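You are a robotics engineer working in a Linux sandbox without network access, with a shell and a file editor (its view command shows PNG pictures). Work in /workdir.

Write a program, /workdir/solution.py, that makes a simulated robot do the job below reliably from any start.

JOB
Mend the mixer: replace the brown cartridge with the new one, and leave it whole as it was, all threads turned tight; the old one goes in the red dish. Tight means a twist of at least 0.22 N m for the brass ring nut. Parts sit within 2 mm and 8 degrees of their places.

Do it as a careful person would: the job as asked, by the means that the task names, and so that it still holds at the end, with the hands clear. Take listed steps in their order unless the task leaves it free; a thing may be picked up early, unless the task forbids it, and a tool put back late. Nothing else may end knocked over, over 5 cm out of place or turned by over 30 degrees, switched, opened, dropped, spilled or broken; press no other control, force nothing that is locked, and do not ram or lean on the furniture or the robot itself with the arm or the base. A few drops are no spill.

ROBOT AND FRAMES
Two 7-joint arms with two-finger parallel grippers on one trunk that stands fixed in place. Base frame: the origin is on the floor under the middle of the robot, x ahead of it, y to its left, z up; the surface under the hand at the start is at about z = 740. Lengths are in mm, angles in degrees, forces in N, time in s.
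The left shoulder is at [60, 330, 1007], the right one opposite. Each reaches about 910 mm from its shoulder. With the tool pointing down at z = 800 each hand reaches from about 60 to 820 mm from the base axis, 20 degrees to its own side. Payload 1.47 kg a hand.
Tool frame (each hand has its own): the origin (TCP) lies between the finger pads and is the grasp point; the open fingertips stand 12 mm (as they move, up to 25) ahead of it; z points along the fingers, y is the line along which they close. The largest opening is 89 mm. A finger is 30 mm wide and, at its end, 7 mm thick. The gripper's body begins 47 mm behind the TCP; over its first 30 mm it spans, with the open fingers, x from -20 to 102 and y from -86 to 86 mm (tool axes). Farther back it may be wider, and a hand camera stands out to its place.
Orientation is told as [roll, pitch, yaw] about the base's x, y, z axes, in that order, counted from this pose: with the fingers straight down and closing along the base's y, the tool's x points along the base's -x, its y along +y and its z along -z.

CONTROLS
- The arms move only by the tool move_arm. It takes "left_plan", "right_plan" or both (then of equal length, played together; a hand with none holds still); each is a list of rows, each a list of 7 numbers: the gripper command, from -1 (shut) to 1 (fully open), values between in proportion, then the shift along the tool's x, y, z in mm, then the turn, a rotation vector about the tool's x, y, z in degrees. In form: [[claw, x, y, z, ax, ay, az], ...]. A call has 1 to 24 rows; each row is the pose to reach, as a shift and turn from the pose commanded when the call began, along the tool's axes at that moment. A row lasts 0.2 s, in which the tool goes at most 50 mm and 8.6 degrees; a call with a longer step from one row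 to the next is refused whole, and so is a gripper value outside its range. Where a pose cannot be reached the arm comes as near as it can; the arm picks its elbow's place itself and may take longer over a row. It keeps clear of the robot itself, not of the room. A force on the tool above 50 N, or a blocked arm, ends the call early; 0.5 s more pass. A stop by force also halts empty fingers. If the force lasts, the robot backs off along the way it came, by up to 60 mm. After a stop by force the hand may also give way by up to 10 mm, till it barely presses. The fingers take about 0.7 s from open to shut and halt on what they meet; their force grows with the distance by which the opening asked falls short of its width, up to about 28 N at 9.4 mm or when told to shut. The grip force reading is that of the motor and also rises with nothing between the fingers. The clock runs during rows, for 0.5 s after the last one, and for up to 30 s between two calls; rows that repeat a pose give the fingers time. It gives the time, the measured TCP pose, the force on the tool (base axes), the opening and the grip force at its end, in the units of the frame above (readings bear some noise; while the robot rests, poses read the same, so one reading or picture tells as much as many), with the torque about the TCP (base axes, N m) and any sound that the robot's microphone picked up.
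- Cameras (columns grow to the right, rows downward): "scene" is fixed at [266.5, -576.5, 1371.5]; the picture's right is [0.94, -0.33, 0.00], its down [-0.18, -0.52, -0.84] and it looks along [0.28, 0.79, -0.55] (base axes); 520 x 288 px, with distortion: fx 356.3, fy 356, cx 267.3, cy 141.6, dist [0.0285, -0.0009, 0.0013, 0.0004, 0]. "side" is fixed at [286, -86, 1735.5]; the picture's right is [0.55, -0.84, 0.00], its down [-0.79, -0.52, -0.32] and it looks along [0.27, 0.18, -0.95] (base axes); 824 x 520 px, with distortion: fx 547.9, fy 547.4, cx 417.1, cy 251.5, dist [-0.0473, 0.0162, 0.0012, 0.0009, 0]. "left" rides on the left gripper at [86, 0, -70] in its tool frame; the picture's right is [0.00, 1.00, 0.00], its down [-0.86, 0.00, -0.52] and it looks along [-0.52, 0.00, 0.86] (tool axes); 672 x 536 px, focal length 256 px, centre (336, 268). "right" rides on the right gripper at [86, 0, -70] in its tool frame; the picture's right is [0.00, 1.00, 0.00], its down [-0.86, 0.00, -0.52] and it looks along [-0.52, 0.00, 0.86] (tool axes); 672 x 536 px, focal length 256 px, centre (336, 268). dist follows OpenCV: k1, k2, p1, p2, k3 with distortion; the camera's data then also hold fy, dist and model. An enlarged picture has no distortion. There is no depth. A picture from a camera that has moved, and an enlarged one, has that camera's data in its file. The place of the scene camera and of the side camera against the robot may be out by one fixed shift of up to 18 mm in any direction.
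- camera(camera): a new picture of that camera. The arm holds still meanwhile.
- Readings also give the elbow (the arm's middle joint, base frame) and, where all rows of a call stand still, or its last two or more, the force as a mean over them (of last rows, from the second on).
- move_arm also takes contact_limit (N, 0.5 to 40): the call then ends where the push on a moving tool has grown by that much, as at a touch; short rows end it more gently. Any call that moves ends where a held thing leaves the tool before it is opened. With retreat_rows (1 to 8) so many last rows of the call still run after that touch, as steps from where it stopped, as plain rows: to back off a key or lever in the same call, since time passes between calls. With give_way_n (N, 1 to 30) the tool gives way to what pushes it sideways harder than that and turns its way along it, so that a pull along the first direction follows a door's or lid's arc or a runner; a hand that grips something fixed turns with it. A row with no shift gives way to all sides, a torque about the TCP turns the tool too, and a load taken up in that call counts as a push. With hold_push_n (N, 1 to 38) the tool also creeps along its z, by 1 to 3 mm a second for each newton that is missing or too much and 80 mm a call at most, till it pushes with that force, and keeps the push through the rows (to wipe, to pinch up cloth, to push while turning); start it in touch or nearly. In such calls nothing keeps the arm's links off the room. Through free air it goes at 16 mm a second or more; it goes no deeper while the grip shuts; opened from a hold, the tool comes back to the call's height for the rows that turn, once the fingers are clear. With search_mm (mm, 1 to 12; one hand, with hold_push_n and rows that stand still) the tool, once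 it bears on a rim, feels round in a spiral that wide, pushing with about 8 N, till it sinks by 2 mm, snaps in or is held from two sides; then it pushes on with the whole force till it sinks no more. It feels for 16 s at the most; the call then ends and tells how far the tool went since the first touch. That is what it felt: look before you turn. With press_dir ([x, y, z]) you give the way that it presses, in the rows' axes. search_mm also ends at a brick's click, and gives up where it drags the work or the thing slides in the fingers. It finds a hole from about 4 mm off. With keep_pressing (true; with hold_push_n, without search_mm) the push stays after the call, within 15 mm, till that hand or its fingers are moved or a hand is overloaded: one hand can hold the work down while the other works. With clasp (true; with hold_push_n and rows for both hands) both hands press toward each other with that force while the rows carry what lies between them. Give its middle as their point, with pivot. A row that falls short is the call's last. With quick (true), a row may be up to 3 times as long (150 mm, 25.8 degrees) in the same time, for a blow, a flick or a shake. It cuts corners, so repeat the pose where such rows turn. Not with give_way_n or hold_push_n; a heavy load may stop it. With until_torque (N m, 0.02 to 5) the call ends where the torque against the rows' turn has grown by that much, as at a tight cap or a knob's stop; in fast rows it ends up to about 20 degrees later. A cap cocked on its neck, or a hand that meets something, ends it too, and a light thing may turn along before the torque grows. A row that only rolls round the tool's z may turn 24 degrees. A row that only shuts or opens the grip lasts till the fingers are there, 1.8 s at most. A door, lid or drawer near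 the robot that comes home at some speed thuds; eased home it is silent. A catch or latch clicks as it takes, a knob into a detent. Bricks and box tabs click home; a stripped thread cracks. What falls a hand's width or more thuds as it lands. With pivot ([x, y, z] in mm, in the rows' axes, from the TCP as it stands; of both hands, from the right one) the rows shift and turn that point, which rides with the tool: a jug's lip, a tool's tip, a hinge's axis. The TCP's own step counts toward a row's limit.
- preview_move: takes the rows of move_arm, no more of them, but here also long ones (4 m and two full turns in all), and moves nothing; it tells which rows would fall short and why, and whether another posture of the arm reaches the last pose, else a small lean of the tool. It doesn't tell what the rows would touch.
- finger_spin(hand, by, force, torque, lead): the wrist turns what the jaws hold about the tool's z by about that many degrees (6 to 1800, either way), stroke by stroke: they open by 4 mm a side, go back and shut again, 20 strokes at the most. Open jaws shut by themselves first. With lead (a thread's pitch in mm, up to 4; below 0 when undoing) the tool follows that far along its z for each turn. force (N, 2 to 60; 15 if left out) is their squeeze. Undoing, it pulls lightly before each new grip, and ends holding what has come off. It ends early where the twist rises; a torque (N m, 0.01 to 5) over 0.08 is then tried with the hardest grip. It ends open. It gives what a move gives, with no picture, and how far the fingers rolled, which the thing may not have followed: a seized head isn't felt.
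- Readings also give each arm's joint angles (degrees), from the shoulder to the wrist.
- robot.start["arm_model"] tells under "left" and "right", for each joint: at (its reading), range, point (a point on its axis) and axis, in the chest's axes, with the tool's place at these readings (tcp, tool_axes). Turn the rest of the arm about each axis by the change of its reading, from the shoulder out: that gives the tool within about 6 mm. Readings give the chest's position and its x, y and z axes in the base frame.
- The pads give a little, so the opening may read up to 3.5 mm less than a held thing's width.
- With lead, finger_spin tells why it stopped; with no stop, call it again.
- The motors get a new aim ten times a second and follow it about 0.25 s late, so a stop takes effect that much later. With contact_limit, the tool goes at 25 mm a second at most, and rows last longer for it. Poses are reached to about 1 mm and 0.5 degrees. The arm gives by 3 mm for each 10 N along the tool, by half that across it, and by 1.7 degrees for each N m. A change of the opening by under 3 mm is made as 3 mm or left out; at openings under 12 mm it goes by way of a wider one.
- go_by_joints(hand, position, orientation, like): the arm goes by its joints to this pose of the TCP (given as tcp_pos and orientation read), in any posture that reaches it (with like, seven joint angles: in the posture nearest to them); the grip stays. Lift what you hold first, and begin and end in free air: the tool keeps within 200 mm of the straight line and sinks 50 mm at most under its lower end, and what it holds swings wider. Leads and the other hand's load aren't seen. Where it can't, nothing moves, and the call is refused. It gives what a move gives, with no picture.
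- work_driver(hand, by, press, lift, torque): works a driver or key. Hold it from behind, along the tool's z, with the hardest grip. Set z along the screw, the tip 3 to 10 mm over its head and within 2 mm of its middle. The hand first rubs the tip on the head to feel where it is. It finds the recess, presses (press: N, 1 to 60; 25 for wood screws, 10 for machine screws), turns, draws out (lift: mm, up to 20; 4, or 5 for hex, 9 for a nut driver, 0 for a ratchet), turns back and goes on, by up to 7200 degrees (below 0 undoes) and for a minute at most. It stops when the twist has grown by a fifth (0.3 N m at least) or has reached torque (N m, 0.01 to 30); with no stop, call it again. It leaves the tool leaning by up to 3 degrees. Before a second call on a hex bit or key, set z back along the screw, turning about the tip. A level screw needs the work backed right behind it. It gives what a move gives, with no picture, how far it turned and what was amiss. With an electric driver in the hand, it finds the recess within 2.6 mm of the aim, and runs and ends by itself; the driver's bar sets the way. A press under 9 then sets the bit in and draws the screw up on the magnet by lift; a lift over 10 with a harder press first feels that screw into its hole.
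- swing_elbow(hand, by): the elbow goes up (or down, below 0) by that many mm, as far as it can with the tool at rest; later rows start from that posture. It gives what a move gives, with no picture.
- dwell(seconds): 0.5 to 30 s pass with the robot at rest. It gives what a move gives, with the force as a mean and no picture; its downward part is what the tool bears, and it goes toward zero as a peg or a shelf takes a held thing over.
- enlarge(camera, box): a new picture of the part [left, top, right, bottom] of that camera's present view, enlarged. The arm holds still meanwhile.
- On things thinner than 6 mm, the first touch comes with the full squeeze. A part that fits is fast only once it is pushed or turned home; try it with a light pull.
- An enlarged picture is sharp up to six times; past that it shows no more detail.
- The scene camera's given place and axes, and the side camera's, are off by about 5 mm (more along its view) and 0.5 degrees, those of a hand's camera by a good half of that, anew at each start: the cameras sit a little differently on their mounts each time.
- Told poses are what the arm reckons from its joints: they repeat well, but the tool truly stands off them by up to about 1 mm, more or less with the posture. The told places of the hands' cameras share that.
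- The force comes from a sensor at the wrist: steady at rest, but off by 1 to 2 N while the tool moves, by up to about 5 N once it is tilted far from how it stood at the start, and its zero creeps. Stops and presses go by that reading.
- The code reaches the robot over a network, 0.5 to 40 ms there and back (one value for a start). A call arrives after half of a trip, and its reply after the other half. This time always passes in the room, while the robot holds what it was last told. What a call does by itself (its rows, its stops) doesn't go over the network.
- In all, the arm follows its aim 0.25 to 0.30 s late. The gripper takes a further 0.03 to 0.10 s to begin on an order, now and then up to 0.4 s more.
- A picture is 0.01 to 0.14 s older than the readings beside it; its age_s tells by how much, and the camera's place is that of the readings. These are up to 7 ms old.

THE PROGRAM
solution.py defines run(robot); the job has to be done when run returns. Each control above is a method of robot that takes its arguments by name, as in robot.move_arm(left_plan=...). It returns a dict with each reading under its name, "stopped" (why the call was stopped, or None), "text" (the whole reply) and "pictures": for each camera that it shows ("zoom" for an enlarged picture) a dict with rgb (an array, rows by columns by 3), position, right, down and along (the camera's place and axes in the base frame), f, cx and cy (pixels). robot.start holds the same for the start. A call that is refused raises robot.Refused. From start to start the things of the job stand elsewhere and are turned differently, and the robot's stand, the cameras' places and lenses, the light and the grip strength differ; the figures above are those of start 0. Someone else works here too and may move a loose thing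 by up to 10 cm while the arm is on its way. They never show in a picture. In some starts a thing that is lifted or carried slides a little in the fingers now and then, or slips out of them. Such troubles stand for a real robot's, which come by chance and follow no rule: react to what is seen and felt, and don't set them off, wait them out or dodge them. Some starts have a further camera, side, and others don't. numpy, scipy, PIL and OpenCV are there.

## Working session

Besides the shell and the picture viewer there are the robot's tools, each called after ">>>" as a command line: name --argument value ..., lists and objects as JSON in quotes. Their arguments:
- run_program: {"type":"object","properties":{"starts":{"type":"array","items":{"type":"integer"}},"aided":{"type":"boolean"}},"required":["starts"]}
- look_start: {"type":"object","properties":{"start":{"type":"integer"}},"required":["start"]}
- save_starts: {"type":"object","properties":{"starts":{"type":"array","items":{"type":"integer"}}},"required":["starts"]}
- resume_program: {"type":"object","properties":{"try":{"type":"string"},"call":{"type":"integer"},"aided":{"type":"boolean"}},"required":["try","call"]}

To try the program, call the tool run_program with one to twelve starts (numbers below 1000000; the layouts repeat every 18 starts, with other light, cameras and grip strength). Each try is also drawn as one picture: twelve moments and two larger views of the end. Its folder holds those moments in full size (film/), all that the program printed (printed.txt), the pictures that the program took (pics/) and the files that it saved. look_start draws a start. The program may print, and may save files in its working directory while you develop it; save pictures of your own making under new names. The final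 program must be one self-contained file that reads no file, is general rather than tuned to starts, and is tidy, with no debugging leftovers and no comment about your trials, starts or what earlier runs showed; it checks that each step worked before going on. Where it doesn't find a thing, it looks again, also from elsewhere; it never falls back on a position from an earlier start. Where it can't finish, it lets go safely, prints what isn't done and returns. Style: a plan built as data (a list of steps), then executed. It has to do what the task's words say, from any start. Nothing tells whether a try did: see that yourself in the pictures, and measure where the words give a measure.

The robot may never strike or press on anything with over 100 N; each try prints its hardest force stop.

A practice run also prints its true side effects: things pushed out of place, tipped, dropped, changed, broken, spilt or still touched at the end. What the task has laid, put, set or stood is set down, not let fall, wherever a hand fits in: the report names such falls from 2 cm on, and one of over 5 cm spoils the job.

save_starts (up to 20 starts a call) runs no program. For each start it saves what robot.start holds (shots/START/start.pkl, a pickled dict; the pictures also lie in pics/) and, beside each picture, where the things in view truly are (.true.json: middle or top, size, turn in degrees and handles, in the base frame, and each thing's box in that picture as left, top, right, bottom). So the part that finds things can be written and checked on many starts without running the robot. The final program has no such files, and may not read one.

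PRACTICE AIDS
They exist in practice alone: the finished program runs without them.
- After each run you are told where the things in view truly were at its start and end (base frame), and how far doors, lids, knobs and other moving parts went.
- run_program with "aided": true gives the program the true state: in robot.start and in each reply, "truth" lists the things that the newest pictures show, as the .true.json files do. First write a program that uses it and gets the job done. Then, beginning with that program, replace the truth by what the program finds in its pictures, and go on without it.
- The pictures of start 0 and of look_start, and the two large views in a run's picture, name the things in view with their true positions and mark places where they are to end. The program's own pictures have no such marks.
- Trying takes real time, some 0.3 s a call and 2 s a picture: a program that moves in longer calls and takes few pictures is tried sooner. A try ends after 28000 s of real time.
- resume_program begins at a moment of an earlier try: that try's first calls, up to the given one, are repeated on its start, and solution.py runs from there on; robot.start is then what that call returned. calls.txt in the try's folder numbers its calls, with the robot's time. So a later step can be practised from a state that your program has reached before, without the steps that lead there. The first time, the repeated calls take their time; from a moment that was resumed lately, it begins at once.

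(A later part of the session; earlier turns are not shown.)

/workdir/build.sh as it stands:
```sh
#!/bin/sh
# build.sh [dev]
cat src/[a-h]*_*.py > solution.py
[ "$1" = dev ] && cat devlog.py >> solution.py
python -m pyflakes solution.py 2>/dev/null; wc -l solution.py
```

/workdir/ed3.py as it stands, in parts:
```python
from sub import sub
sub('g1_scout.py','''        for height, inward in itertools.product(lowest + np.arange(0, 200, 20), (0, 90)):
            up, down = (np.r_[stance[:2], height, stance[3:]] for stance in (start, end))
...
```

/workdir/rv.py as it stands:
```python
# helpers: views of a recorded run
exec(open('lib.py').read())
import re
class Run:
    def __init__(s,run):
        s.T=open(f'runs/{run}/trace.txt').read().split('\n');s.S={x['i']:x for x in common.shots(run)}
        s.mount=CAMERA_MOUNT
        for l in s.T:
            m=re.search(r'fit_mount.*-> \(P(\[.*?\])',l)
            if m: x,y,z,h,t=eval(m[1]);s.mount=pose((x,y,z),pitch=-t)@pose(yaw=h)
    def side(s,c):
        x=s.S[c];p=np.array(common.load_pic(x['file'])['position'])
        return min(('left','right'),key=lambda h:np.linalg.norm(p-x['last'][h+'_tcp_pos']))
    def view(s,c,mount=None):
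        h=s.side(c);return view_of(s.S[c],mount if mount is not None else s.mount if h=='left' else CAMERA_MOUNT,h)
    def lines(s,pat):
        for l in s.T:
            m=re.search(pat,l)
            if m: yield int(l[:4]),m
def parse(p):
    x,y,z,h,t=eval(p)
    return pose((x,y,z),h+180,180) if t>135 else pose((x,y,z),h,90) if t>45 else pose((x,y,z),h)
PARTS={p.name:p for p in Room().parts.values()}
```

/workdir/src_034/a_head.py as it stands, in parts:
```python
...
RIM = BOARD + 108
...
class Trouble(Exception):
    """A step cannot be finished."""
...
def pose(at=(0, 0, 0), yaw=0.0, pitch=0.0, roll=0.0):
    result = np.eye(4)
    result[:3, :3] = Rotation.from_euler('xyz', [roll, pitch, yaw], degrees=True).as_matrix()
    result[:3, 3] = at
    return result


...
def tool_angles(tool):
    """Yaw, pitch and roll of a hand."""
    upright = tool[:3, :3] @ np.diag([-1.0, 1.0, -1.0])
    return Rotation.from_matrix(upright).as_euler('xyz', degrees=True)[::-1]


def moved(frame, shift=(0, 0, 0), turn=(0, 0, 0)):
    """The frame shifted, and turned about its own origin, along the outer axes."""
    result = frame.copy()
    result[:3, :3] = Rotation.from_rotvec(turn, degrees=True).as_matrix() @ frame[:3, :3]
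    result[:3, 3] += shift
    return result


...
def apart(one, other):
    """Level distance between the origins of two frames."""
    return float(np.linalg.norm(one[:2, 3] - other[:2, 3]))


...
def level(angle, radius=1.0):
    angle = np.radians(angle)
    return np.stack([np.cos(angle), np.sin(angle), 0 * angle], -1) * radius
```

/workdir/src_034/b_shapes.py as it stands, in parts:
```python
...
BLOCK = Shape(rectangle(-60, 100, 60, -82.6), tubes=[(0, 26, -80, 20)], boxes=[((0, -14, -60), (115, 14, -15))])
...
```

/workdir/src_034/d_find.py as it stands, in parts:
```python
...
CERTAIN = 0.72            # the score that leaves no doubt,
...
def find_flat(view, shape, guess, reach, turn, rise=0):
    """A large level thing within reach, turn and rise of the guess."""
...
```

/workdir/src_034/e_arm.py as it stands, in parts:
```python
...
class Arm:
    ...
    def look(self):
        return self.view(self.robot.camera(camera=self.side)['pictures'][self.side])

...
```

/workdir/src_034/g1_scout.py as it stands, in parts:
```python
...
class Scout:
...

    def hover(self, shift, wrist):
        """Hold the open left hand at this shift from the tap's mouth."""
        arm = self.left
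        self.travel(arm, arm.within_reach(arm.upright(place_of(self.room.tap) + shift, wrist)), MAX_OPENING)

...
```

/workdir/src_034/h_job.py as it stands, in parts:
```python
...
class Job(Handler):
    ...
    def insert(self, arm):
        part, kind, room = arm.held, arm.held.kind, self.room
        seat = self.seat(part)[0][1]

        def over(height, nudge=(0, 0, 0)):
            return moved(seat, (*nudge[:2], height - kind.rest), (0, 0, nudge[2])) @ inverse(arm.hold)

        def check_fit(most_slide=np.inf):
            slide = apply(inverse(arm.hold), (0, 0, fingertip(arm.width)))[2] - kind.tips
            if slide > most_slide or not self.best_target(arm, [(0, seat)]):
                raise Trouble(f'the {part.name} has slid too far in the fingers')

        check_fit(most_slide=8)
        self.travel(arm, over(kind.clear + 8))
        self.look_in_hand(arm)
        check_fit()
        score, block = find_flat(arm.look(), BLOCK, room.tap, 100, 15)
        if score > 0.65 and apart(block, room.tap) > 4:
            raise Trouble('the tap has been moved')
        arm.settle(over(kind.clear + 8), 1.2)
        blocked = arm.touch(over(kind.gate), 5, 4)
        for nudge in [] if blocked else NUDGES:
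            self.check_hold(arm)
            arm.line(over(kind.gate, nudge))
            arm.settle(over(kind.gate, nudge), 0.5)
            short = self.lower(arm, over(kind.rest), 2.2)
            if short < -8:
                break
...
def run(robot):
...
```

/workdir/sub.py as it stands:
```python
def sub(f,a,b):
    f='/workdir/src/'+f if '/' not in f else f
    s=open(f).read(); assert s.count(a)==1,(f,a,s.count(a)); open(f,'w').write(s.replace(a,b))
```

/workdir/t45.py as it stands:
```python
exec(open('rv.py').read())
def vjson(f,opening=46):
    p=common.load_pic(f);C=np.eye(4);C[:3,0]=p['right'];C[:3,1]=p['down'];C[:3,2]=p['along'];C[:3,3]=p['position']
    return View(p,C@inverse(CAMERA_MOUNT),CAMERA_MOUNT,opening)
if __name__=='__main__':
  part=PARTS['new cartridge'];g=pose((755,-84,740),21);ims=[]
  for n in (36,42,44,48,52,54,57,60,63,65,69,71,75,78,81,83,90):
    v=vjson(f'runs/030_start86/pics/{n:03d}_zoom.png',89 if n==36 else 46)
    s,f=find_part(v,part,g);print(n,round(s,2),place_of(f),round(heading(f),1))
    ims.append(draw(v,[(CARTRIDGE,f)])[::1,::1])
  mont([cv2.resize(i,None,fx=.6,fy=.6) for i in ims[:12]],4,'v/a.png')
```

View /workdir/v/a.png

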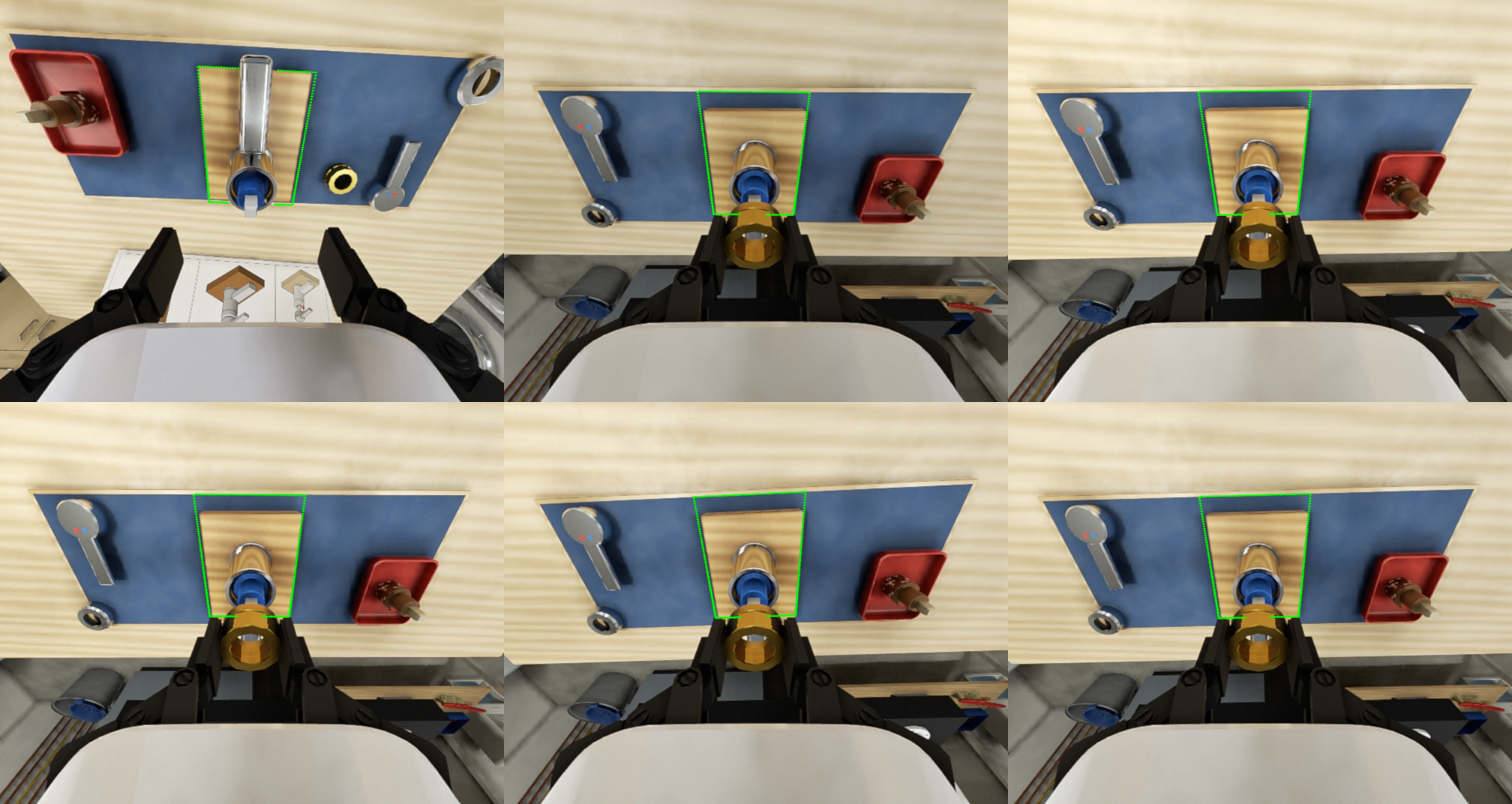

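```bash
cd /workdir; cat > t49.py <<'E'
exec(open('rv.py').read())
import glob,sys,pickle
from multiprocessing import Pool
def one(run):
    out=[];rng=np.random.default_rng(len(run)+int(run.split('start')[1]))
    try: R=Run(run)
    except Exception as e: return out
    for c,m in R.lines(r'find_flat\(BLOCK, P(\[.*?\]), 100, 15\)'):
        if c not in R.S: continue
        v=R.view(c);tap=parse(m[1])
        for k in range(4):
            g=tap if k==0 else moved(tap,level(rng.uniform(0,360),rng.uniform(15,90)),(0,0,rng.uniform(-8,8)))
            s,f=find_flat(v,BLOCK,g,100,15);h,fh=find_flat(v,BLOCK,g,0,0)
            out.append((run,c,k,s,apart(f,g),h,apart(fh,g),tool_angles(v.tool)[0]))
    return out
if __name__=='__main__':
    runs=[d[5:] for p in('033','026','025','024') for d in sorted(glob.glob(f'runs/{p}_start*'))]
    with Pool(4) as P: A=[x for o in P.map(one,runs) for x in o]
    pickle.dump(A,open('t49.pkl','wb'))
    a=np.array([x[2:] for x in A]);still,mv=a[a[:,0]==0],a[a[:,0]>0]
    print(len(still),'still; score in place: min %.2f median %.2f; best elsewhere minus in place: max %.2f'%(still[:,3].min(),np.median(still[:,3]),(still[:,1]-still[:,3]).max()))
    print('old rule false alarms',((still[:,1]>.65)&(still[:,2]>4)).sum(),'finds moves',((mv[:,1]>.65)&(mv[:,2]>4)).mean().round(3))
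    for mg in(.05,.1,.15,.2):
        r=lambda x:(x[:,1]>np.maximum(.65,x[:,3]+mg))
        print(mg,'false alarms',r(still).sum(),'finds moves',r(mv).mean().round(3))
E
nproc; OMP_NUM_THREADS=1 timeout 560 python t49.py; grep -l "tap has been moved" runs/*/printed.txt
```

```text
2
185 still; score in place: min 0.43 median 0.88; best elsewhere minus in place: max 0.00
old rule false alarms 0 finds moves 0.941
0.05 false alarms 0 finds moves 0.941
0.1 false alarms 0 finds moves 0.937
0.15 false alarms 0 finds moves 0.932
0.2 false alarms 0 finds moves 0.928
runs/014_start32/printed.txt
runs/035_start122/printed.txt
```

```bash
cd /workdir; python - <<'E'
from sub import sub
sub('h_job.py','''        score, block = find_flat(arm.look(), BLOCK, room.tap, 100, 15)
        if score > 0.65 and apart(block, room.tap) > 4:
            raise Trouble('the tap has been moved')
''','''        self.check_tap(arm)
''')
sub('g1_scout.py','''    def hover(self, shift, wrist):
''','''    def check_tap(self, arm):
        """Notice a tap that has been moved: its block then fits clearly better somewhere else."""
        view = arm.look()
        in_place, _ = find_flat(view, BLOCK, self.room.tap, 0, 0)
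        anywhere, _ = find_flat(view, BLOCK, self.room.tap, 100, 15)
        if anywhere > max(in_place + 0.15, CERTAIN):
            raise Trouble('the tap has been moved')

    def hover(self, shift, wrist):
''')
sub('h_job.py','''        part, kind, room = arm.held, arm.held.kind, self.room
        seat =''','''        part, kind = arm.held, arm.held.kind
        seat =''')
E
./build.sh; grep -n "room" src/h_job.py | sed -n 1,40p | cut -c1-150
cat > t50.py <<'E'
exec(open('t45.py').read().split("if __name__")[0])
import pickle
tap=pose((627,90,RIM),180)
for n in (247,294,318,345,369):
    v=vjson(f'runs/035_start122/pics/{n:03d}_left.png',38.6)
    h,w=find_flat(v,BLOCK,tap,0,0)[0],find_flat(v,BLOCK,tap,100,15)[0]
    print(n,'in place %.2f anywhere %.2f alarm'%(h,w),w>max(h+.15,CERTAIN))
a=np.array([x[2:] for x in pickle.load(open('t49.pkl','rb'))]);r=a[:,1]>np.maximum(CERTAIN,a[:,3]+.15)
print('false',r[a[:,0]==0].sum(),'found',r[a[:,0]>0].mean())
E
python t50.py; echo; cat runs/014_start32/printed.txt; awk '{d=$2-p; p=$2; if(d>11)print FILENAME,$0,d}' runs/035_start127/calls.txt; timeout 400 python mock.py 0 4 | tail -4
```

```text
1934 solution.py
16:        room = self.room
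17:        along = room.parts['new'].pose if part.kind is LEVER_KIND else room.tap
18:        return [(0, pose(place_of(room.tap) + (0, 0, part.kind.rest), heading(along)))]
22:        return [(2 * math.hypot(*shift[:2]), self.room.dish @ pose(shift, yaw))
30:        if self.room.over_tap(part.pose):
37:            if not self.room.over_tap(part.pose):
41:                if self.room.in_dish(part):
49:        if not self.room.over_tap(part.pose):
57:        cartridge = self.room.parts['new']
59:        if score > SURE and abs(wrap(heading(frame) - heading(self.room.tap))) < 6:
162:                step.action(self, *(self.room.parts[key] for key in step.parts))
247 in place 0.67 anywhere 0.68 alarm False
294 in place 0.68 anywhere 0.68 alarm False
318 in place 0.67 anywhere 0.68 alarm False
345 in place 0.66 anywhere 0.66 alarm False
369 in place 0.68 anywhere 0.68 alarm False
false 0 found 0.8954954954954955

snap the lever on: the tap has been moved
snap the lever on: the tap has been moved
snap the lever on: the tap has been moved
snap the lever on: the tap has been moved
The mixer is mended and the old cartridge is in the dish.
runs/035_start127/calls.txt 38 120.5 s move_arm 28.4
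runs/035_start127/calls.txt 40 142.2 s move_arm 21.7
runs/035_start127/calls.txt 163 398.1 s move_arm 23.7
runs/035_start127/calls.txt 165 418.1 s camera 20
The mixer is mended and the old cartridge is in the dish.
0 t 414 cpu 5 picks 6 []
The mixer is mended and the old cartridge is in the dish.
4 t 501 cpu 9 picks 8 []
```

```bash
cd /workdir; ./build.sh; awk 'length>120' solution.py; cp solution.py solution_036.py; cp -r src src_036
```

```text
1934 solution.py
```

>>> run_program --starts '[122,132,133,134,135,136,137,138,139,140,141,142]'

```text
start 122: the program ran to its end; ended at 600 s after 349 calls; force stops 0; side effects: none; picture: runs/036_start122/film.png
truly, at the start (base frame, mm): new cartridge middle [755.0, -84.0, 778.0], turned 111.0 degrees; chrome dome cover middle [627.0, 90.0, 867.0], turned -90.0 degrees; chrome mixer lever middle [596.0, 90.0, 891.0], turned -90.0 degrees; red dish top [575.0, -122.0, 753.0], turned -90.0 degrees; red dish middle [575.0, -122.0, 760.0], turned -90.0 degrees; mixer tap body middle [603.0, 90.0, 803.0], turned -90.0 degrees
truly, at the end (base frame, mm): new cartridge middle [627.0, 90.0, 857.0], turned -89.0 degrees; chrome dome cover middle [628.0, 90.0, 867.0], turned -90.0 degrees; chrome mixer lever middle [596.0, 90.0, 891.0], turned -90.0 degrees; brown cartridge middle [572.0, -124.0, 791.0], turned -90.0 degrees; red dish top [575.0, -122.0, 753.0], turned -90.0 degrees
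The mixer is mended and the old cartridge is in the dish.

start 132: the program ran to its end; ended at 581 s after 341 calls; force stops 1, the hardest at 50 N; side effects: none; picture: runs/036_start132/film.png
truly, at the start (base frame, mm): new cartridge middle [721.0, -41.0, 787.0], turned 4.0 degrees; chrome dome cover middle [677.0, 140.0, 867.0], turned -90.0 degrees; chrome mixer lever middle [646.0, 140.0, 891.0], turned -90.0 degrees; red dish top [625.0, -72.0, 753.0], turned -90.0 degrees; mixer tap body middle [653.0, 140.0, 803.0], turned -90.0 degrees; blue work board middle [655.0, 140.0, 744.0], turned -90.0 degrees; red dish middle [625.0, -72.0, 760.0], turned -90.0 degrees
truly, at the end (base frame, mm): new cartridge middle [677.0, 140.0, 857.0], turned -90.0 degrees; chrome dome cover middle [678.0, 140.0, 867.0], turned -84.0 degrees; chrome mixer lever middle [647.0, 139.0, 891.0], turned -90.0 degrees; brown cartridge middle [623.0, -74.0, 791.0], turned -90.0 degrees; red dish top [626.0, -72.0, 753.0], turned -90.0 degrees
stand the new cartridge ready: the new cartridge slipped out of the fingers
The mixer is mended and the old cartridge is in the dish.

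start 133: the program ran to its end; ended at 554 s after 320 calls; force stops 0; side effects: none; picture: runs/036_start133/film.png
truly, at the start (base frame, mm): new cartridge middle [505.0, 85.0, 787.0], turned -156.0 degrees; chrome dome cover middle [527.0, 190.0, 867.0], turned -90.0 degrees; chrome mixer lever middle [496.0, 190.0, 891.0], turned -90.0 degrees; red dish top [475.0, -22.0, 753.0], turned -90.0 degrees; mixer tap body middle [503.0, 190.0, 803.0], turned -90.0 degrees; red dish middle [475.0, -22.0, 760.0], turned -90.0 degrees; blue work board middle [505.0, 190.0, 744.0], turned -90.0 degrees
truly, at the end (base frame, mm): new cartridge middle [526.0, 189.0, 857.0], turned -89.0 degrees; chrome dome cover middle [528.0, 189.0, 867.0], turned -90.0 degrees; chrome mixer lever middle [496.0, 189.0, 891.0], turned -89.0 degrees; brown cartridge middle [475.0, -25.0, 791.0], turned -89.0 degrees; red dish top [475.0, -22.0, 753.0], turned -90.0 degrees; yellow duster middle [520.0, -557.0, 979.0], its own corners [[513.0, -457.0, 892.0], [506.0, -651.0, 898.0], [537.0, -646.0, 898.0], [522.0, -457.0, 905.0]], 8% lying open; mixer tap body middle [504.0, 190.0, 803.0], turned -90.0 degrees; blue work board middle [505.0, 190.0, 744.0], turned -90.0 degrees
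The mixer is mended and the old cartridge is in the dish.

start 134: the program ran to its end; ended at 637 s after 376 calls; force stops 0; side effects: none; picture: runs/036_start134/film.png
truly, at the start (base frame, mm): new cartridge middle [681.0, -17.0, 757.0], turned 95.0 degrees; chrome dome cover middle [527.0, 190.0, 867.0], turned -90.0 degrees; chrome mixer lever middle [496.0, 190.0, 891.0], turned -90.0 degrees; red dish top [475.0, -22.0, 753.0], turned -90.0 degrees; red dish middle [475.0, -22.0, 760.0], turned -90.0 degrees
truly, at the end (base frame, mm): new cartridge middle [526.0, 190.0, 857.0], turned -90.0 degrees; chrome dome cover middle [528.0, 190.0, 867.0], turned -91.0 degrees; chrome mixer lever middle [497.0, 190.0, 891.0], turned -91.0 degrees; brown cartridge middle [476.0, -21.0, 791.0], turned -89.0 degrees; red dish top [475.0, -22.0, 753.0], turned -90.0 degrees; yellow duster middle [520.0, -557.0, 979.0], its own corners [[513.0, -457.0, 892.0], [506.0, -651.0, 898.0], [537.0, -646.0, 898.0], [522.0, -457.0, 905.0]], 8% lying open; mixer tap body middle [504.0, 190.0, 803.0], turned -90.0 degrees; blue work board middle [506.0, 190.0, 744.0], turned -90.0 degrees
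The mixer is mended and the old cartridge is in the dish.

start 135: the program ran to its end; ended at 563 s after 335 calls; force stops 0; side effects: none; picture: runs/036_start135/film.png
truly, at the start (base frame, mm): new cartridge middle [702.0, -61.0, 787.0], turned -143.0 degrees; chrome dome cover middle [627.0, 90.0, 867.0], turned -90.0 degrees; chrome mixer lever middle [596.0, 90.0, 891.0], turned -90.0 degrees; red dish top [575.0, -122.0, 753.0], turned -90.0 degrees; red dish middle [575.0, -122.0, 760.0], turned -90.0 degrees
truly, at the end (base frame, mm): new cartridge middle [626.0, 90.0, 857.0], turned -91.0 degrees; chrome dome cover middle [627.0, 90.0, 867.0], turned -90.0 degrees; chrome mixer lever middle [596.0, 90.0, 891.0], turned -90.0 degrees; brown cartridge middle [575.0, -121.0, 791.0], turned -89.0 degrees; red dish top [575.0, -122.0, 753.0], turned -90.0 degrees
The mixer is mended and the old cartridge is in the dish.

start 136: the program ran to its end; ended at 539 s after 328 calls; force stops 0; side effects: none; picture: runs/036_start136/film.png
truly, at the start (base frame, mm): new cartridge middle [703.0, 29.0, 787.0], turned -141.0 degrees; chrome dome cover middle [627.0, 190.0, 867.0], turned -90.0 degrees; chrome mixer lever middle [596.0, 190.0, 891.0], turned -90.0 degrees; red dish top [575.0, -22.0, 753.0], turned -90.0 degrees; red dish middle [575.0, -22.0, 760.0], turned -90.0 degrees; mixer tap body middle [603.0, 190.0, 803.0], turned -90.0 degrees
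truly, at the end (base frame, mm): new cartridge middle [628.0, 191.0, 857.0], turned -89.0 degrees; chrome dome cover middle [629.0, 190.0, 867.0], turned -91.0 degrees; chrome mixer lever middle [597.0, 189.0, 891.0], turned -88.0 degrees; brown cartridge middle [573.0, -25.0, 791.0], turned -89.0 degrees; red dish top [576.0, -22.0, 753.0], turned -90.0 degrees; yellow duster middle [620.0, -557.0, 979.0], its own corners [[613.0, -456.0, 892.0], [607.0, -650.0, 898.0], [638.0, -646.0, 898.0], [622.0, -457.0, 905.0]], 8% lying open; mixer tap body middle [605.0, 190.0, 803.0], turned -90.0 degrees
The mixer is mended and the old cartridge is in the dish.

start 137: the program ran to its end; ended at 611 s after 357 calls; force stops 0; side effects: none; picture: runs/036_start137/film.png
truly, at the start (base frame, mm): new cartridge middle [688.0, -154.0, 787.0], turned -112.0 degrees; chrome dome cover middle [627.0, 40.0, 867.0], turned -90.0 degrees; chrome mixer lever middle [596.0, 40.0, 891.0], turned -90.0 degrees; red dish top [575.0, -172.0, 753.0], turned -90.0 degrees; mixer tap body middle [603.0, 40.0, 803.0], turned -90.0 degrees; blue work board middle [605.0, 40.0, 744.0], turned -90.0 degrees; red dish middle [575.0, -172.0, 760.0], turned -90.0 degrees
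truly, at the end (base frame, mm): new cartridge middle [627.0, 40.0, 857.0], turned -87.0 degrees; chrome dome cover middle [628.0, 40.0, 867.0], turned -91.0 degrees; chrome mixer lever middle [597.0, 38.0, 891.0], turned -87.0 degrees; brown cartridge middle [572.0, -171.0, 791.0], turned -110.0 degrees; red dish top [575.0, -172.0, 753.0], turned -90.0 degrees; red dish middle [575.0, -172.0, 760.0], turned -90.0 degrees
The mixer is mended and the old cartridge is in the dish.

start 138: the program ran to its end; ended at 686 s after 384 calls; force stops 0; side effects: none; picture: runs/036_start138/film.png
truly, at the start (base frame, mm): new cartridge middle [690.0, -114.0, 787.0], turned -99.0 degrees; chrome dome cover middle [627.0, -10.0, 867.0], turned -90.0 degrees; chrome mixer lever middle [596.0, -10.0, 891.0], turned -90.0 degrees; red dish top [575.0, -222.0, 753.0], turned -90.0 degrees; mixer tap body middle [603.0, -10.0, 803.0], turned -90.0 degrees; blue work board middle [605.0, -10.0, 744.0], turned -90.0 degrees; red dish middle [575.0, -222.0, 760.0], turned -90.0 degrees
truly, at the end (base frame, mm): new cartridge middle [626.0, -10.0, 857.0], turned -90.0 degrees; chrome dome cover middle [628.0, -10.0, 867.0], turned -91.0 degrees; chrome mixer lever middle [596.0, -10.0, 891.0], turned -91.0 degrees; brown cartridge middle [573.0, -224.0, 791.0], turned -91.0 degrees; red dish top [575.0, -222.0, 753.0], turned -90.0 degrees; red dish middle [575.0, -222.0, 760.0], turned -90.0 degrees
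The mixer is mended and the old cartridge is in the dish.

start 139: the program ran to its end; ended at 3817 s after 1615 calls; force stops 0; side effects: none; picture: runs/036_start139/film.png
truly, at the start (base frame, mm): new cartridge middle [696.0, -62.0, 787.0], turned -100.0 degrees; chrome dome cover middle [627.0, 90.0, 867.0], turned -90.0 degrees; chrome mixer lever middle [596.0, 90.0, 891.0], turned -90.0 degrees; red dish top [575.0, -122.0, 753.0], turned -90.0 degrees; red dish middle [575.0, -122.0, 760.0], turned -90.0 degrees
truly, at the end (base frame, mm): new cartridge middle [681.0, 238.0, 787.0], turned -110.0 degrees; brass ring nut middle [195.0, 25.0, 57.0], turned 23.0 degrees; chrome dome cover middle [659.0, 337.0, 759.0], turned -90.0 degrees; chrome mixer lever middle [552.0, 263.0, 762.0], turned -90.0 degrees; brown cartridge middle [626.0, 90.0, 857.0], turned -90.0 degrees; red dish top [575.0, -122.0, 753.0], turned -90.0 degrees
unscrew the ring nut: the ring nut slipped out of the fingers
unscrew the ring nut: the ring nut is not to be seen
unscrew the ring nut: the ring nut is not to be seen
unscrew the ring nut: the ring nut is not to be seen
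unscrew the ring nut: the ring nut is not to be seen
unscrew the ring nut: the ring nut is not to be seen
Not done: unscrew the ring nut; put the old cartridge in the dish; set the new cartridge in; screw the ring nut tight; snap the dome on; snap the lever on; see that the old cartridge is in the dish.

start 140: the program ran to its end; ended at 715 s after 392 calls; force stops 0; side effects: none; picture: runs/036_start140/film.png
truly, at the start (base frame, mm): new cartridge middle [755.0, -84.0, 778.0], turned 111.0 degrees; chrome dome cover middle [627.0, 90.0, 867.0], turned -90.0 degrees; chrome mixer lever middle [596.0, 90.0, 891.0], turned -90.0 degrees; red dish top [575.0, -122.0, 753.0], turned -90.0 degrees; mixer tap body middle [603.0, 90.0, 803.0], turned -90.0 degrees; blue work board middle [605.0, 90.0, 744.0], turned -90.0 degrees
truly, at the end (base frame, mm): new cartridge middle [627.0, 89.0, 857.0], turned -91.0 degrees; chrome dome cover middle [628.0, 90.0, 867.0], turned -90.0 degrees; chrome mixer lever middle [597.0, 89.0, 891.0], turned -90.0 degrees; brown cartridge middle [574.0, -122.0, 791.0], turned -89.0 degrees; red dish top [576.0, -122.0, 753.0], turned -90.0 degrees
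unscrew the ring nut: the ring nut slipped out of the fingers
snap the lever on: the lever slipped out of the fingers
The mixer is mended and the old cartridge is in the dish.

start 141: the program ran to its end; ended at 583 s after 337 calls; force stops 0; side effects: none; picture: runs/036_start141/film.png
truly, at the start (base frame, mm): new cartridge middle [645.0, 21.0, 787.0], turned -166.0 degrees; chrome dome cover middle [677.0, 140.0, 867.0], turned -90.0 degrees; chrome mixer lever middle [646.0, 140.0, 891.0], turned -90.0 degrees; red dish top [701.0, -72.0, 753.0], turned 103.0 degrees
truly, at the end (base frame, mm): new cartridge middle [676.0, 140.0, 857.0], turned -91.0 degrees; chrome dome cover middle [678.0, 140.0, 867.0], turned -90.0 degrees; chrome mixer lever middle [646.0, 140.0, 891.0], turned -90.0 degrees; brown cartridge middle [701.0, -71.0, 791.0], turned -76.0 degrees; red dish top [701.0, -72.0, 753.0], turned 103.0 degrees
The mixer is mended and the old cartridge is in the dish.

start 142: the program ran to its end; ended at 546 s after 318 calls; force stops 0; side effects: none; picture: runs/036_start142/film.png
truly, at the start (base frame, mm): new cartridge middle [570.0, 21.0, 787.0], turned 104.0 degrees; chrome dome cover middle [577.0, 140.0, 867.0], turned -90.0 degrees; chrome mixer lever middle [546.0, 140.0, 891.0], turned -90.0 degrees; red dish top [525.0, -72.0, 753.0], turned -90.0 degrees; red dish middle [525.0, -72.0, 760.0], turned -90.0 degrees; mixer tap body middle [553.0, 140.0, 803.0], turned -90.0 degrees; blue work board middle [555.0, 140.0, 744.0], turned -90.0 degrees
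truly, at the end (base frame, mm): new cartridge middle [577.0, 140.0, 857.0], turned -90.0 degrees; chrome dome cover middle [578.0, 140.0, 867.0], turned -91.0 degrees; chrome mixer lever middle [547.0, 140.0, 891.0], turned -89.0 degrees; brown cartridge middle [523.0, -74.0, 791.0], turned -89.0 degrees; red dish top [525.0, -72.0, 753.0], turned -90.0 degrees; yellow duster middle [570.0, -607.0, 979.0], its own corners [[563.0, -507.0, 892.0], [556.0, -701.0, 898.0], [587.0, -696.0, 898.0], [572.0, -507.0, 905.0]], 8% lying open; mixer tap body middle [554.0, 140.0, 803.0], turned -90.0 degrees
The mixer is mended and the old cartridge is in the dish.
```

```bash
cd /workdir; cmp solution.py solution_036.py && echo same; echo 132; sed -n 18,62p runs/036_start132/calls.txt | tr '\n' ';'; echo; ls runs/036_start132/pics | grep png | head -28 | tr '\n' ' '; echo; ls runs/036_start132/film; echo 139; ls runs/036_start139/pics | grep png | sed -n 20,50p | tr '\n' ' '; echo; sed -n 80,160p runs/036_start139/calls.txt | tr '\n' ';'; ls -l --time-style=full-iso runs/036_start*/printed.txt | awk '{print $7,$9}'
```

```text
same
132
18 53.0 s move_arm;19 53.0 s enlarge;20 57.8 s move_arm;21 57.8 s enlarge;22 64.4 s move_arm;23 64.4 s camera;24 65.8 s move_arm;25 65.8 s camera;26 66.5 s enlarge;27 73.2 s move_arm;28 73.2 s enlarge;29 74.5 s move_arm;30 77.1 s move_arm;31 77.1 s enlarge;32 78.3 s move_arm;33 79.6 s move_arm;34 82.0 s move_arm;35 82.0 s enlarge;36 85.9 s move_arm;37 86.8 s move_arm;38 88.2 s move_arm;39 93.6 s move_arm;40 93.6 s camera;41 94.1 s enlarge;42 96.9 s move_arm;43 96.9 s camera;44 97.2 s enlarge;45 99.6 s move_arm;46 101.6 s move_arm;47 103.0 s move_arm;48 105.1 s move_arm;49 105.2 s enlarge;50 110.0 s move_arm;51 110.1 s enlarge;52 111.9 s move_arm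;53 115.8 s move_arm;54 117.0 s move_arm;55 117.9 s move_arm;56 118.0 s enlarge;57 122.6 s move_arm;58 122.6 s camera;59 122.9 s enlarge;60 125.7 s move_arm;61 128.4 s move_arm;62 129.8 s move_arm;
000_left.png 000_right.png 000_scene.png 000_side.png 007_right.png 013_left.png 015_zoom.png 018_zoom.png 020_zoom.png 023_zoom.png 026_zoom.png 028_zoom.png 031_left.png 033_left.png 034_zoom.png 037_zoom.png 040_zoom.png 045_zoom.png 052_left.png 053_zoom.png 055_left.png 056_zoom.png 063_zoom.png 065_zoom.png 072_zoom.png 074_left.png 075_zoom.png 082_zoom.png 
00_0s.png
01_29s.png
02_64s.png
03_94s.png
04_118s.png
05_153s.png
06_190s.png
07_238s.png
08_304s.png
09_381s.png
10_470s.png
11_581s.png
139
060_zoom.png 064_left.png 065_zoom.png 071_zoom.png 074_zoom.png 080_zoom.png 082_left.png 083_zoom.png 092_zoom.png 095_zoom.png 1000_zoom.png 1001_zoom.png 1002_zoom.png 1004_left.png 1005_zoom.png 1006_zoom.png 1007_zoom.png 1008_zoom.png 1009_zoom.png 100_zoom.png 1010_zoom.png 1011_zoom.png 1012_zoom.png 1013_zoom.png 1014_zoom.png 1017_left.png 1018_zoom.png 1019_zoom.png 1020_zoom.png 1021_zoom.png 1022_zoom.png 
80 167.8 s move_arm;81 170.9 s move_arm;82 171.0 s camera;83 171.1 s enlarge;84 174.7 s move_arm;85 175.4 s move_arm;86 178.4 s move_arm;87 179.1 s move_arm;88 179.8 s move_arm;89 180.6 s move_arm;90 182.3 s move_arm;91 183.4 s move_arm;92 184.9 s move_arm;93 185.6 s move_arm;94 187.3 s move_arm;95 188.8 s move_arm;96 191.6 s move_arm;97 194.1 s move_arm;98 195.2 s move_arm;99 197.2 s move_arm;100 199.1 s move_arm;101 200.1 s move_arm;102 200.8 s move_arm;103 202.2 s move_arm;104 203.7 s move_arm;105 206.4 s move_arm;106 209.0 s move_arm;107 210.1 s move_arm;108 212.2 s move_arm;109 214.1 s move_arm;110 214.9 s move_arm;111 215.6 s move_arm;112 216.5 s move_arm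;113 217.8 s move_arm;114 219.4 s move_arm;115 222.1 s move_arm;116 224.7 s move_arm;117 225.4 s move_arm;118 226.1 s move_arm;119 227.7 s move_arm;120 229.8 s move_arm;121 232.1 s move_arm;122 232.8 s move_arm;123 234.2 s move_arm;124 235.7 s move_arm;125 238.4 s move_arm;126 241.0 s move_arm;127 241.7 s move_arm;128 245.1 s move_arm;129 245.1 s enlarge;130 247.7 s move_arm;131 248.7 s move_arm;132 250.0 s move_arm;133 254.8 s move_arm;134 259.9 s move_arm;135 259.9 s camera;136 260.1 s enlarge;137 261.8 s move_arm;138 261.8 s camera;139 262.0 s enlarge;140 266.2 s move_arm;141 266.2 s camera;142 266.3 s enlarge;143 270.5 s move_arm;144 270.5 s camera;145 270.7 s enlarge;146 276.6 s move_arm;147 277.7 s move_arm;148 277.7 s camera;149 278.6 s enlarge;150 279.1 s enlarge;151 279.6 s enlarge;152 280.1 s enlarge;153 280.7 s enlarge;154 297.4 s enlarge;155 297.7 s enlarge;156 298.0 s enlarge;157 298.4 s enlarge;158 298.8 s enlarge;159 302.7 s move_arm;160 302.7 s camera;14:07:45.206332858 runs/036_start122/printed.txt
14:06:39.004231206 runs/036_start132/printed.txt
14:06:42.075229434 runs/036_start133/printed.txt
14:08:54.358101265 runs/036_start134/printed.txt
14:06:13.166683075 runs/036_start135/printed.txt
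14:06:32.290107646 runs/036_start136/printed.txt
14:07:31.190105000 runs/036_start137/printed.txt
14:10:22.442321486 runs/036_start138/printed.txt
16:48:05.249672346 runs/036_start139/printed.txt
14:10:47.986183183 runs/036_start140/printed.txt
14:07:37.014886915 runs/036_start141/printed.txt
14:06:16.214108368 runs/036_start142/printed.txt
```

View /workdir/runs/036_start132/film.png

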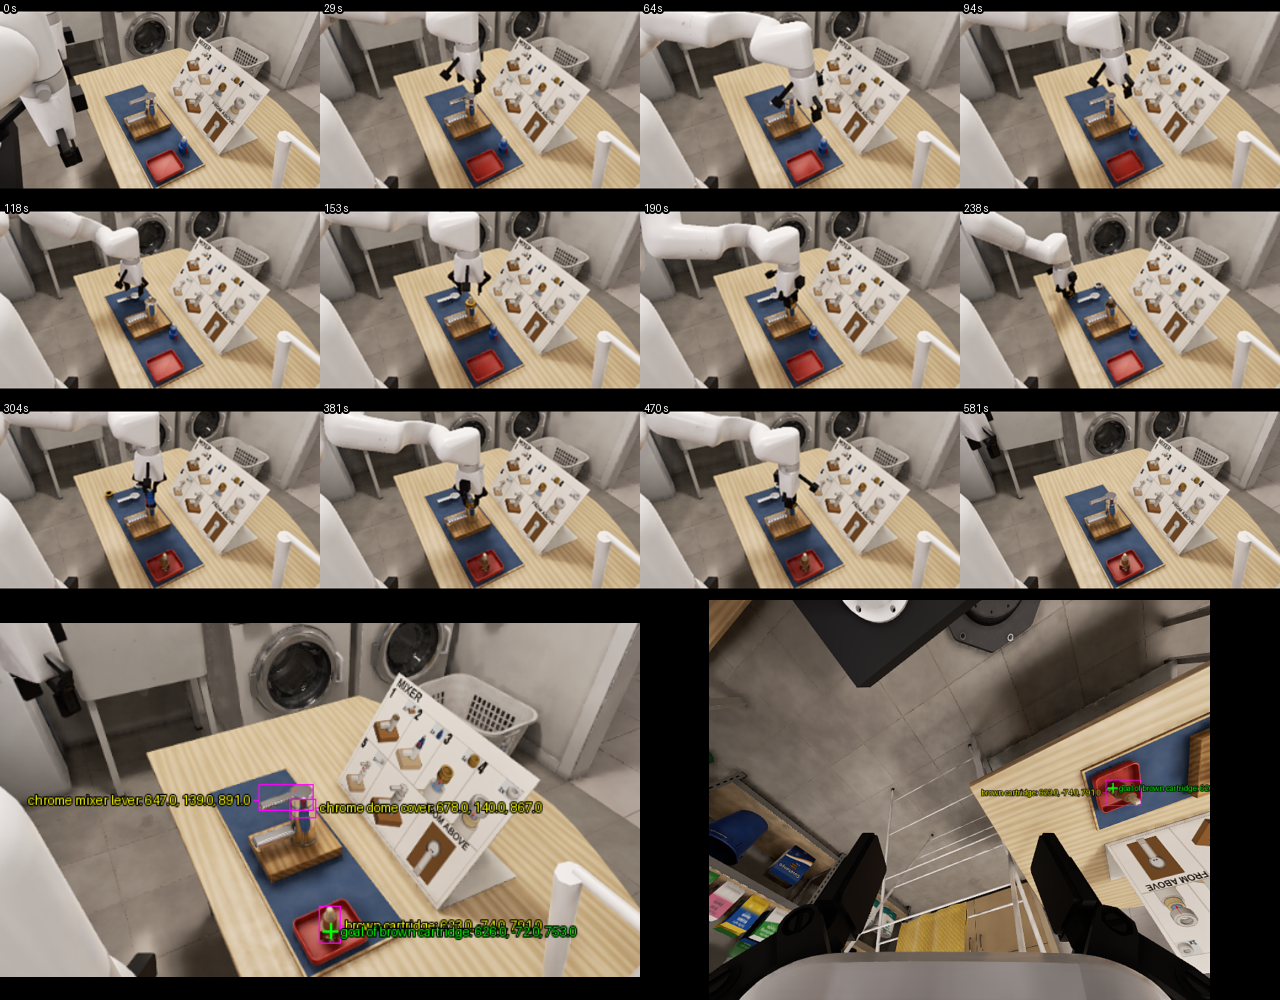

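View /workdir/runs/036_start139/film.png

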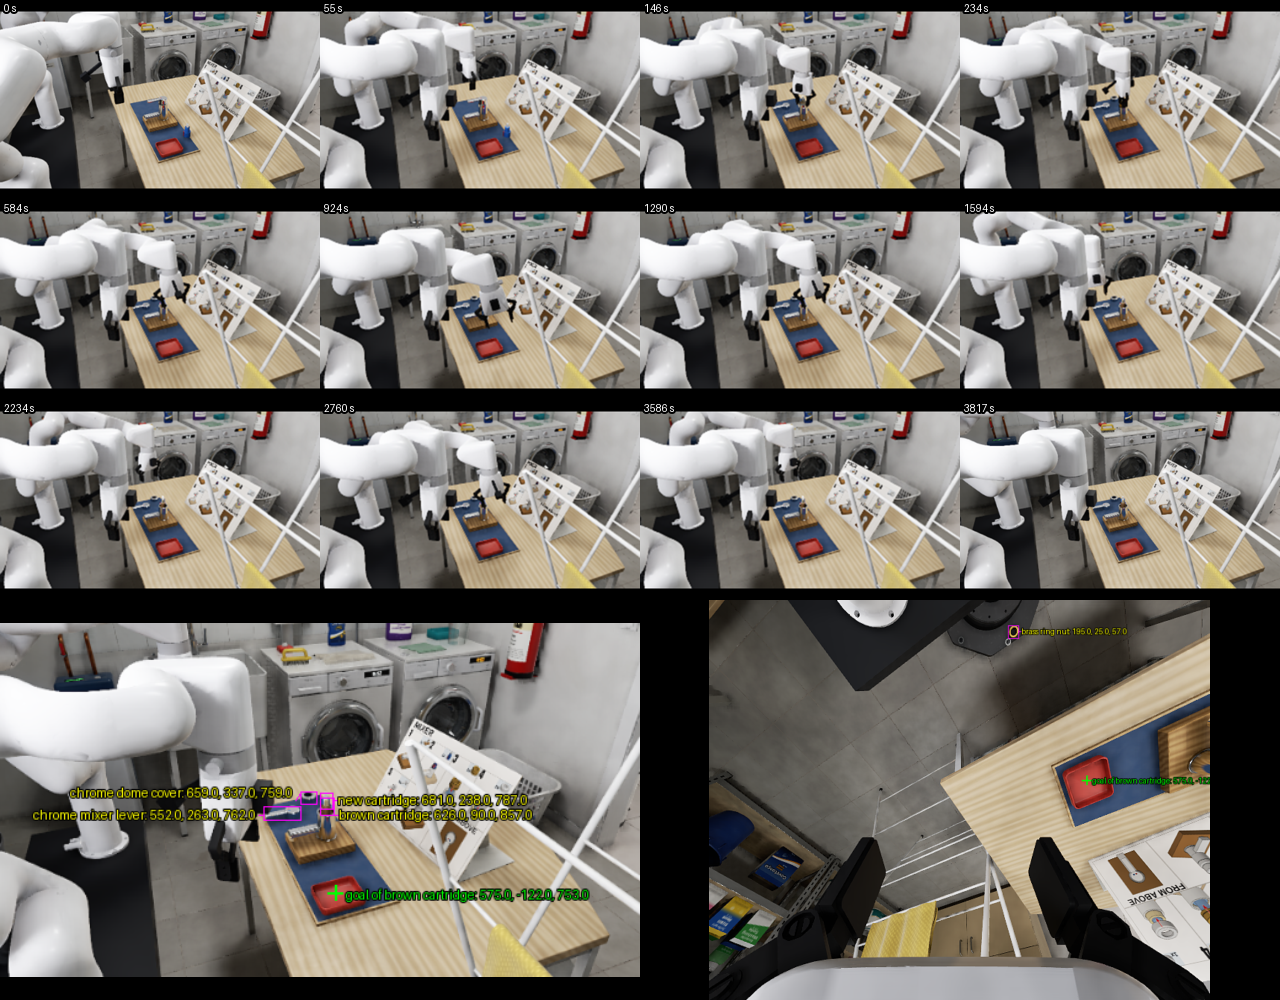

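```bash
cd /workdir; ls runs/036_start139/pics | grep png | sort -n | sed -n 26,36p | tr '\n' ' '; echo; python - <<'E'
import cv2,glob,numpy as np,os
f=sorted(glob.glob('runs/036_start139/pics/*.png'),key=lambda p:int(os.path.basename(p).split('_')[0]))
k=[i for i,p in enumerate(f) if int(os.path.basename(p).split('_')[0])>110][0]
g=sorted(glob.glob('runs/036_start132/pics/*.png'),key=lambda p:int(os.path.basename(p).split('_')[0]))
pick=f[k-1:k+2]+[p for p in g if os.path.basename(p)[:3] in('040','045','052')]
print(pick)
ims=[cv2.resize(cv2.imread(p),(480,384)) for p in pick]
cv2.imwrite('v/a.png',np.vstack([np.hstack(ims[:3]),np.hstack(ims[3:6])]))
E
awk 'NR>=235{printf "%s:%.1f%s ",$1,$2-p,($4=="move_arm"?"":substr($4,1,1))} {p=$2}' runs/036_start132/calls.txt; echo; cat runs/036_start132/printed.txt
```

```text
082_left.png 083_zoom.png 092_zoom.png 095_zoom.png 100_zoom.png 104_left.png 105_zoom.png 157_zoom.png 164_left.png 165_zoom.png 168_left.png 
['runs/036_start139/pics/105_zoom.png', 'runs/036_start139/pics/157_zoom.png', 'runs/036_start139/pics/164_left.png', 'runs/036_start132/pics/040_zoom.png', 'runs/036_start132/pics/045_zoom.png', 'runs/036_start132/pics/052_left.png']
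235:5.3 236:5.4 237:4.8 238:1.6 239:2.0 240:1.9 241:1.1 242:0.8 243:1.7 244:5.4 245:3.5 246:0.9 247:1.0 248:1.0 249:0.9 250:1.0 251:1.0 252:0.9 253:1.0 254:1.0 255:1.1 256:1.2 257:5.0 258:0.0c 259:0.3e 260:1.8 261:0.0c 262:0.3e 263:4.6 264:0.0e 265:0.9 266:1.8 267:0.0e 268:1.6 269:2.3 270:0.1e 271:4.5 272:0.1e 273:0.5c 274:2.9 275:0.8 276:0.8 277:0.7 278:0.8 279:2.6 280:1.2 281:1.2 282:2.5 283:0.1c 284:0.2e 285:1.6 286:0.8 287:3.9 288:0.8 289:0.7 290:0.8 291:0.8 292:0.8 293:1.3 294:1.2 295:1.7 296:0.1c 297:0.2e 298:1.6 299:0.0c 300:0.2e 301:3.6 302:0.0e 303:1.3 304:2.2 305:0.0e 306:1.2 307:1.7 308:2.4 309:0.0e 310:5.1 311:0.0e 312:0.9c 313:1.4 314:1.4 315:0.7 316:0.8 317:2.0 318:1.2 319:1.0 320:2.6 321:0.0c 322:0.3e 323:1.9 324:0.7 325:2.0 326:0.7 327:0.8 328:0.8 329:0.7 330:0.8 331:0.8 332:0.8 333:1.3 334:2.2 335:0.0c 336:0.3e 337:3.1 338:0.0c 339:0.4e 340:5.7 341:0.8 
stand the new cartridge ready: the new cartridge slipped out of the fingers
The mixer is mended and the old cartridge is in the dish.
```

View /workdir/v/a.png

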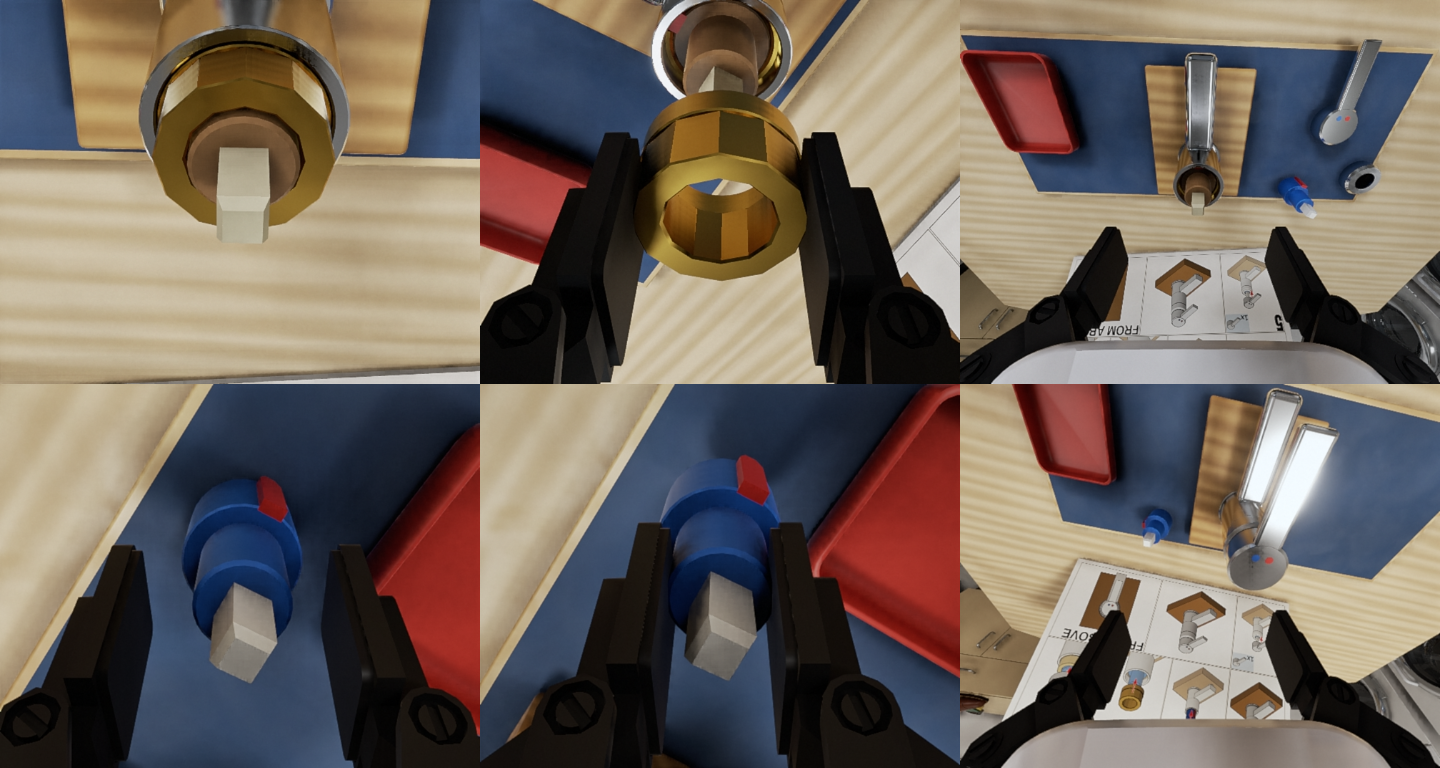

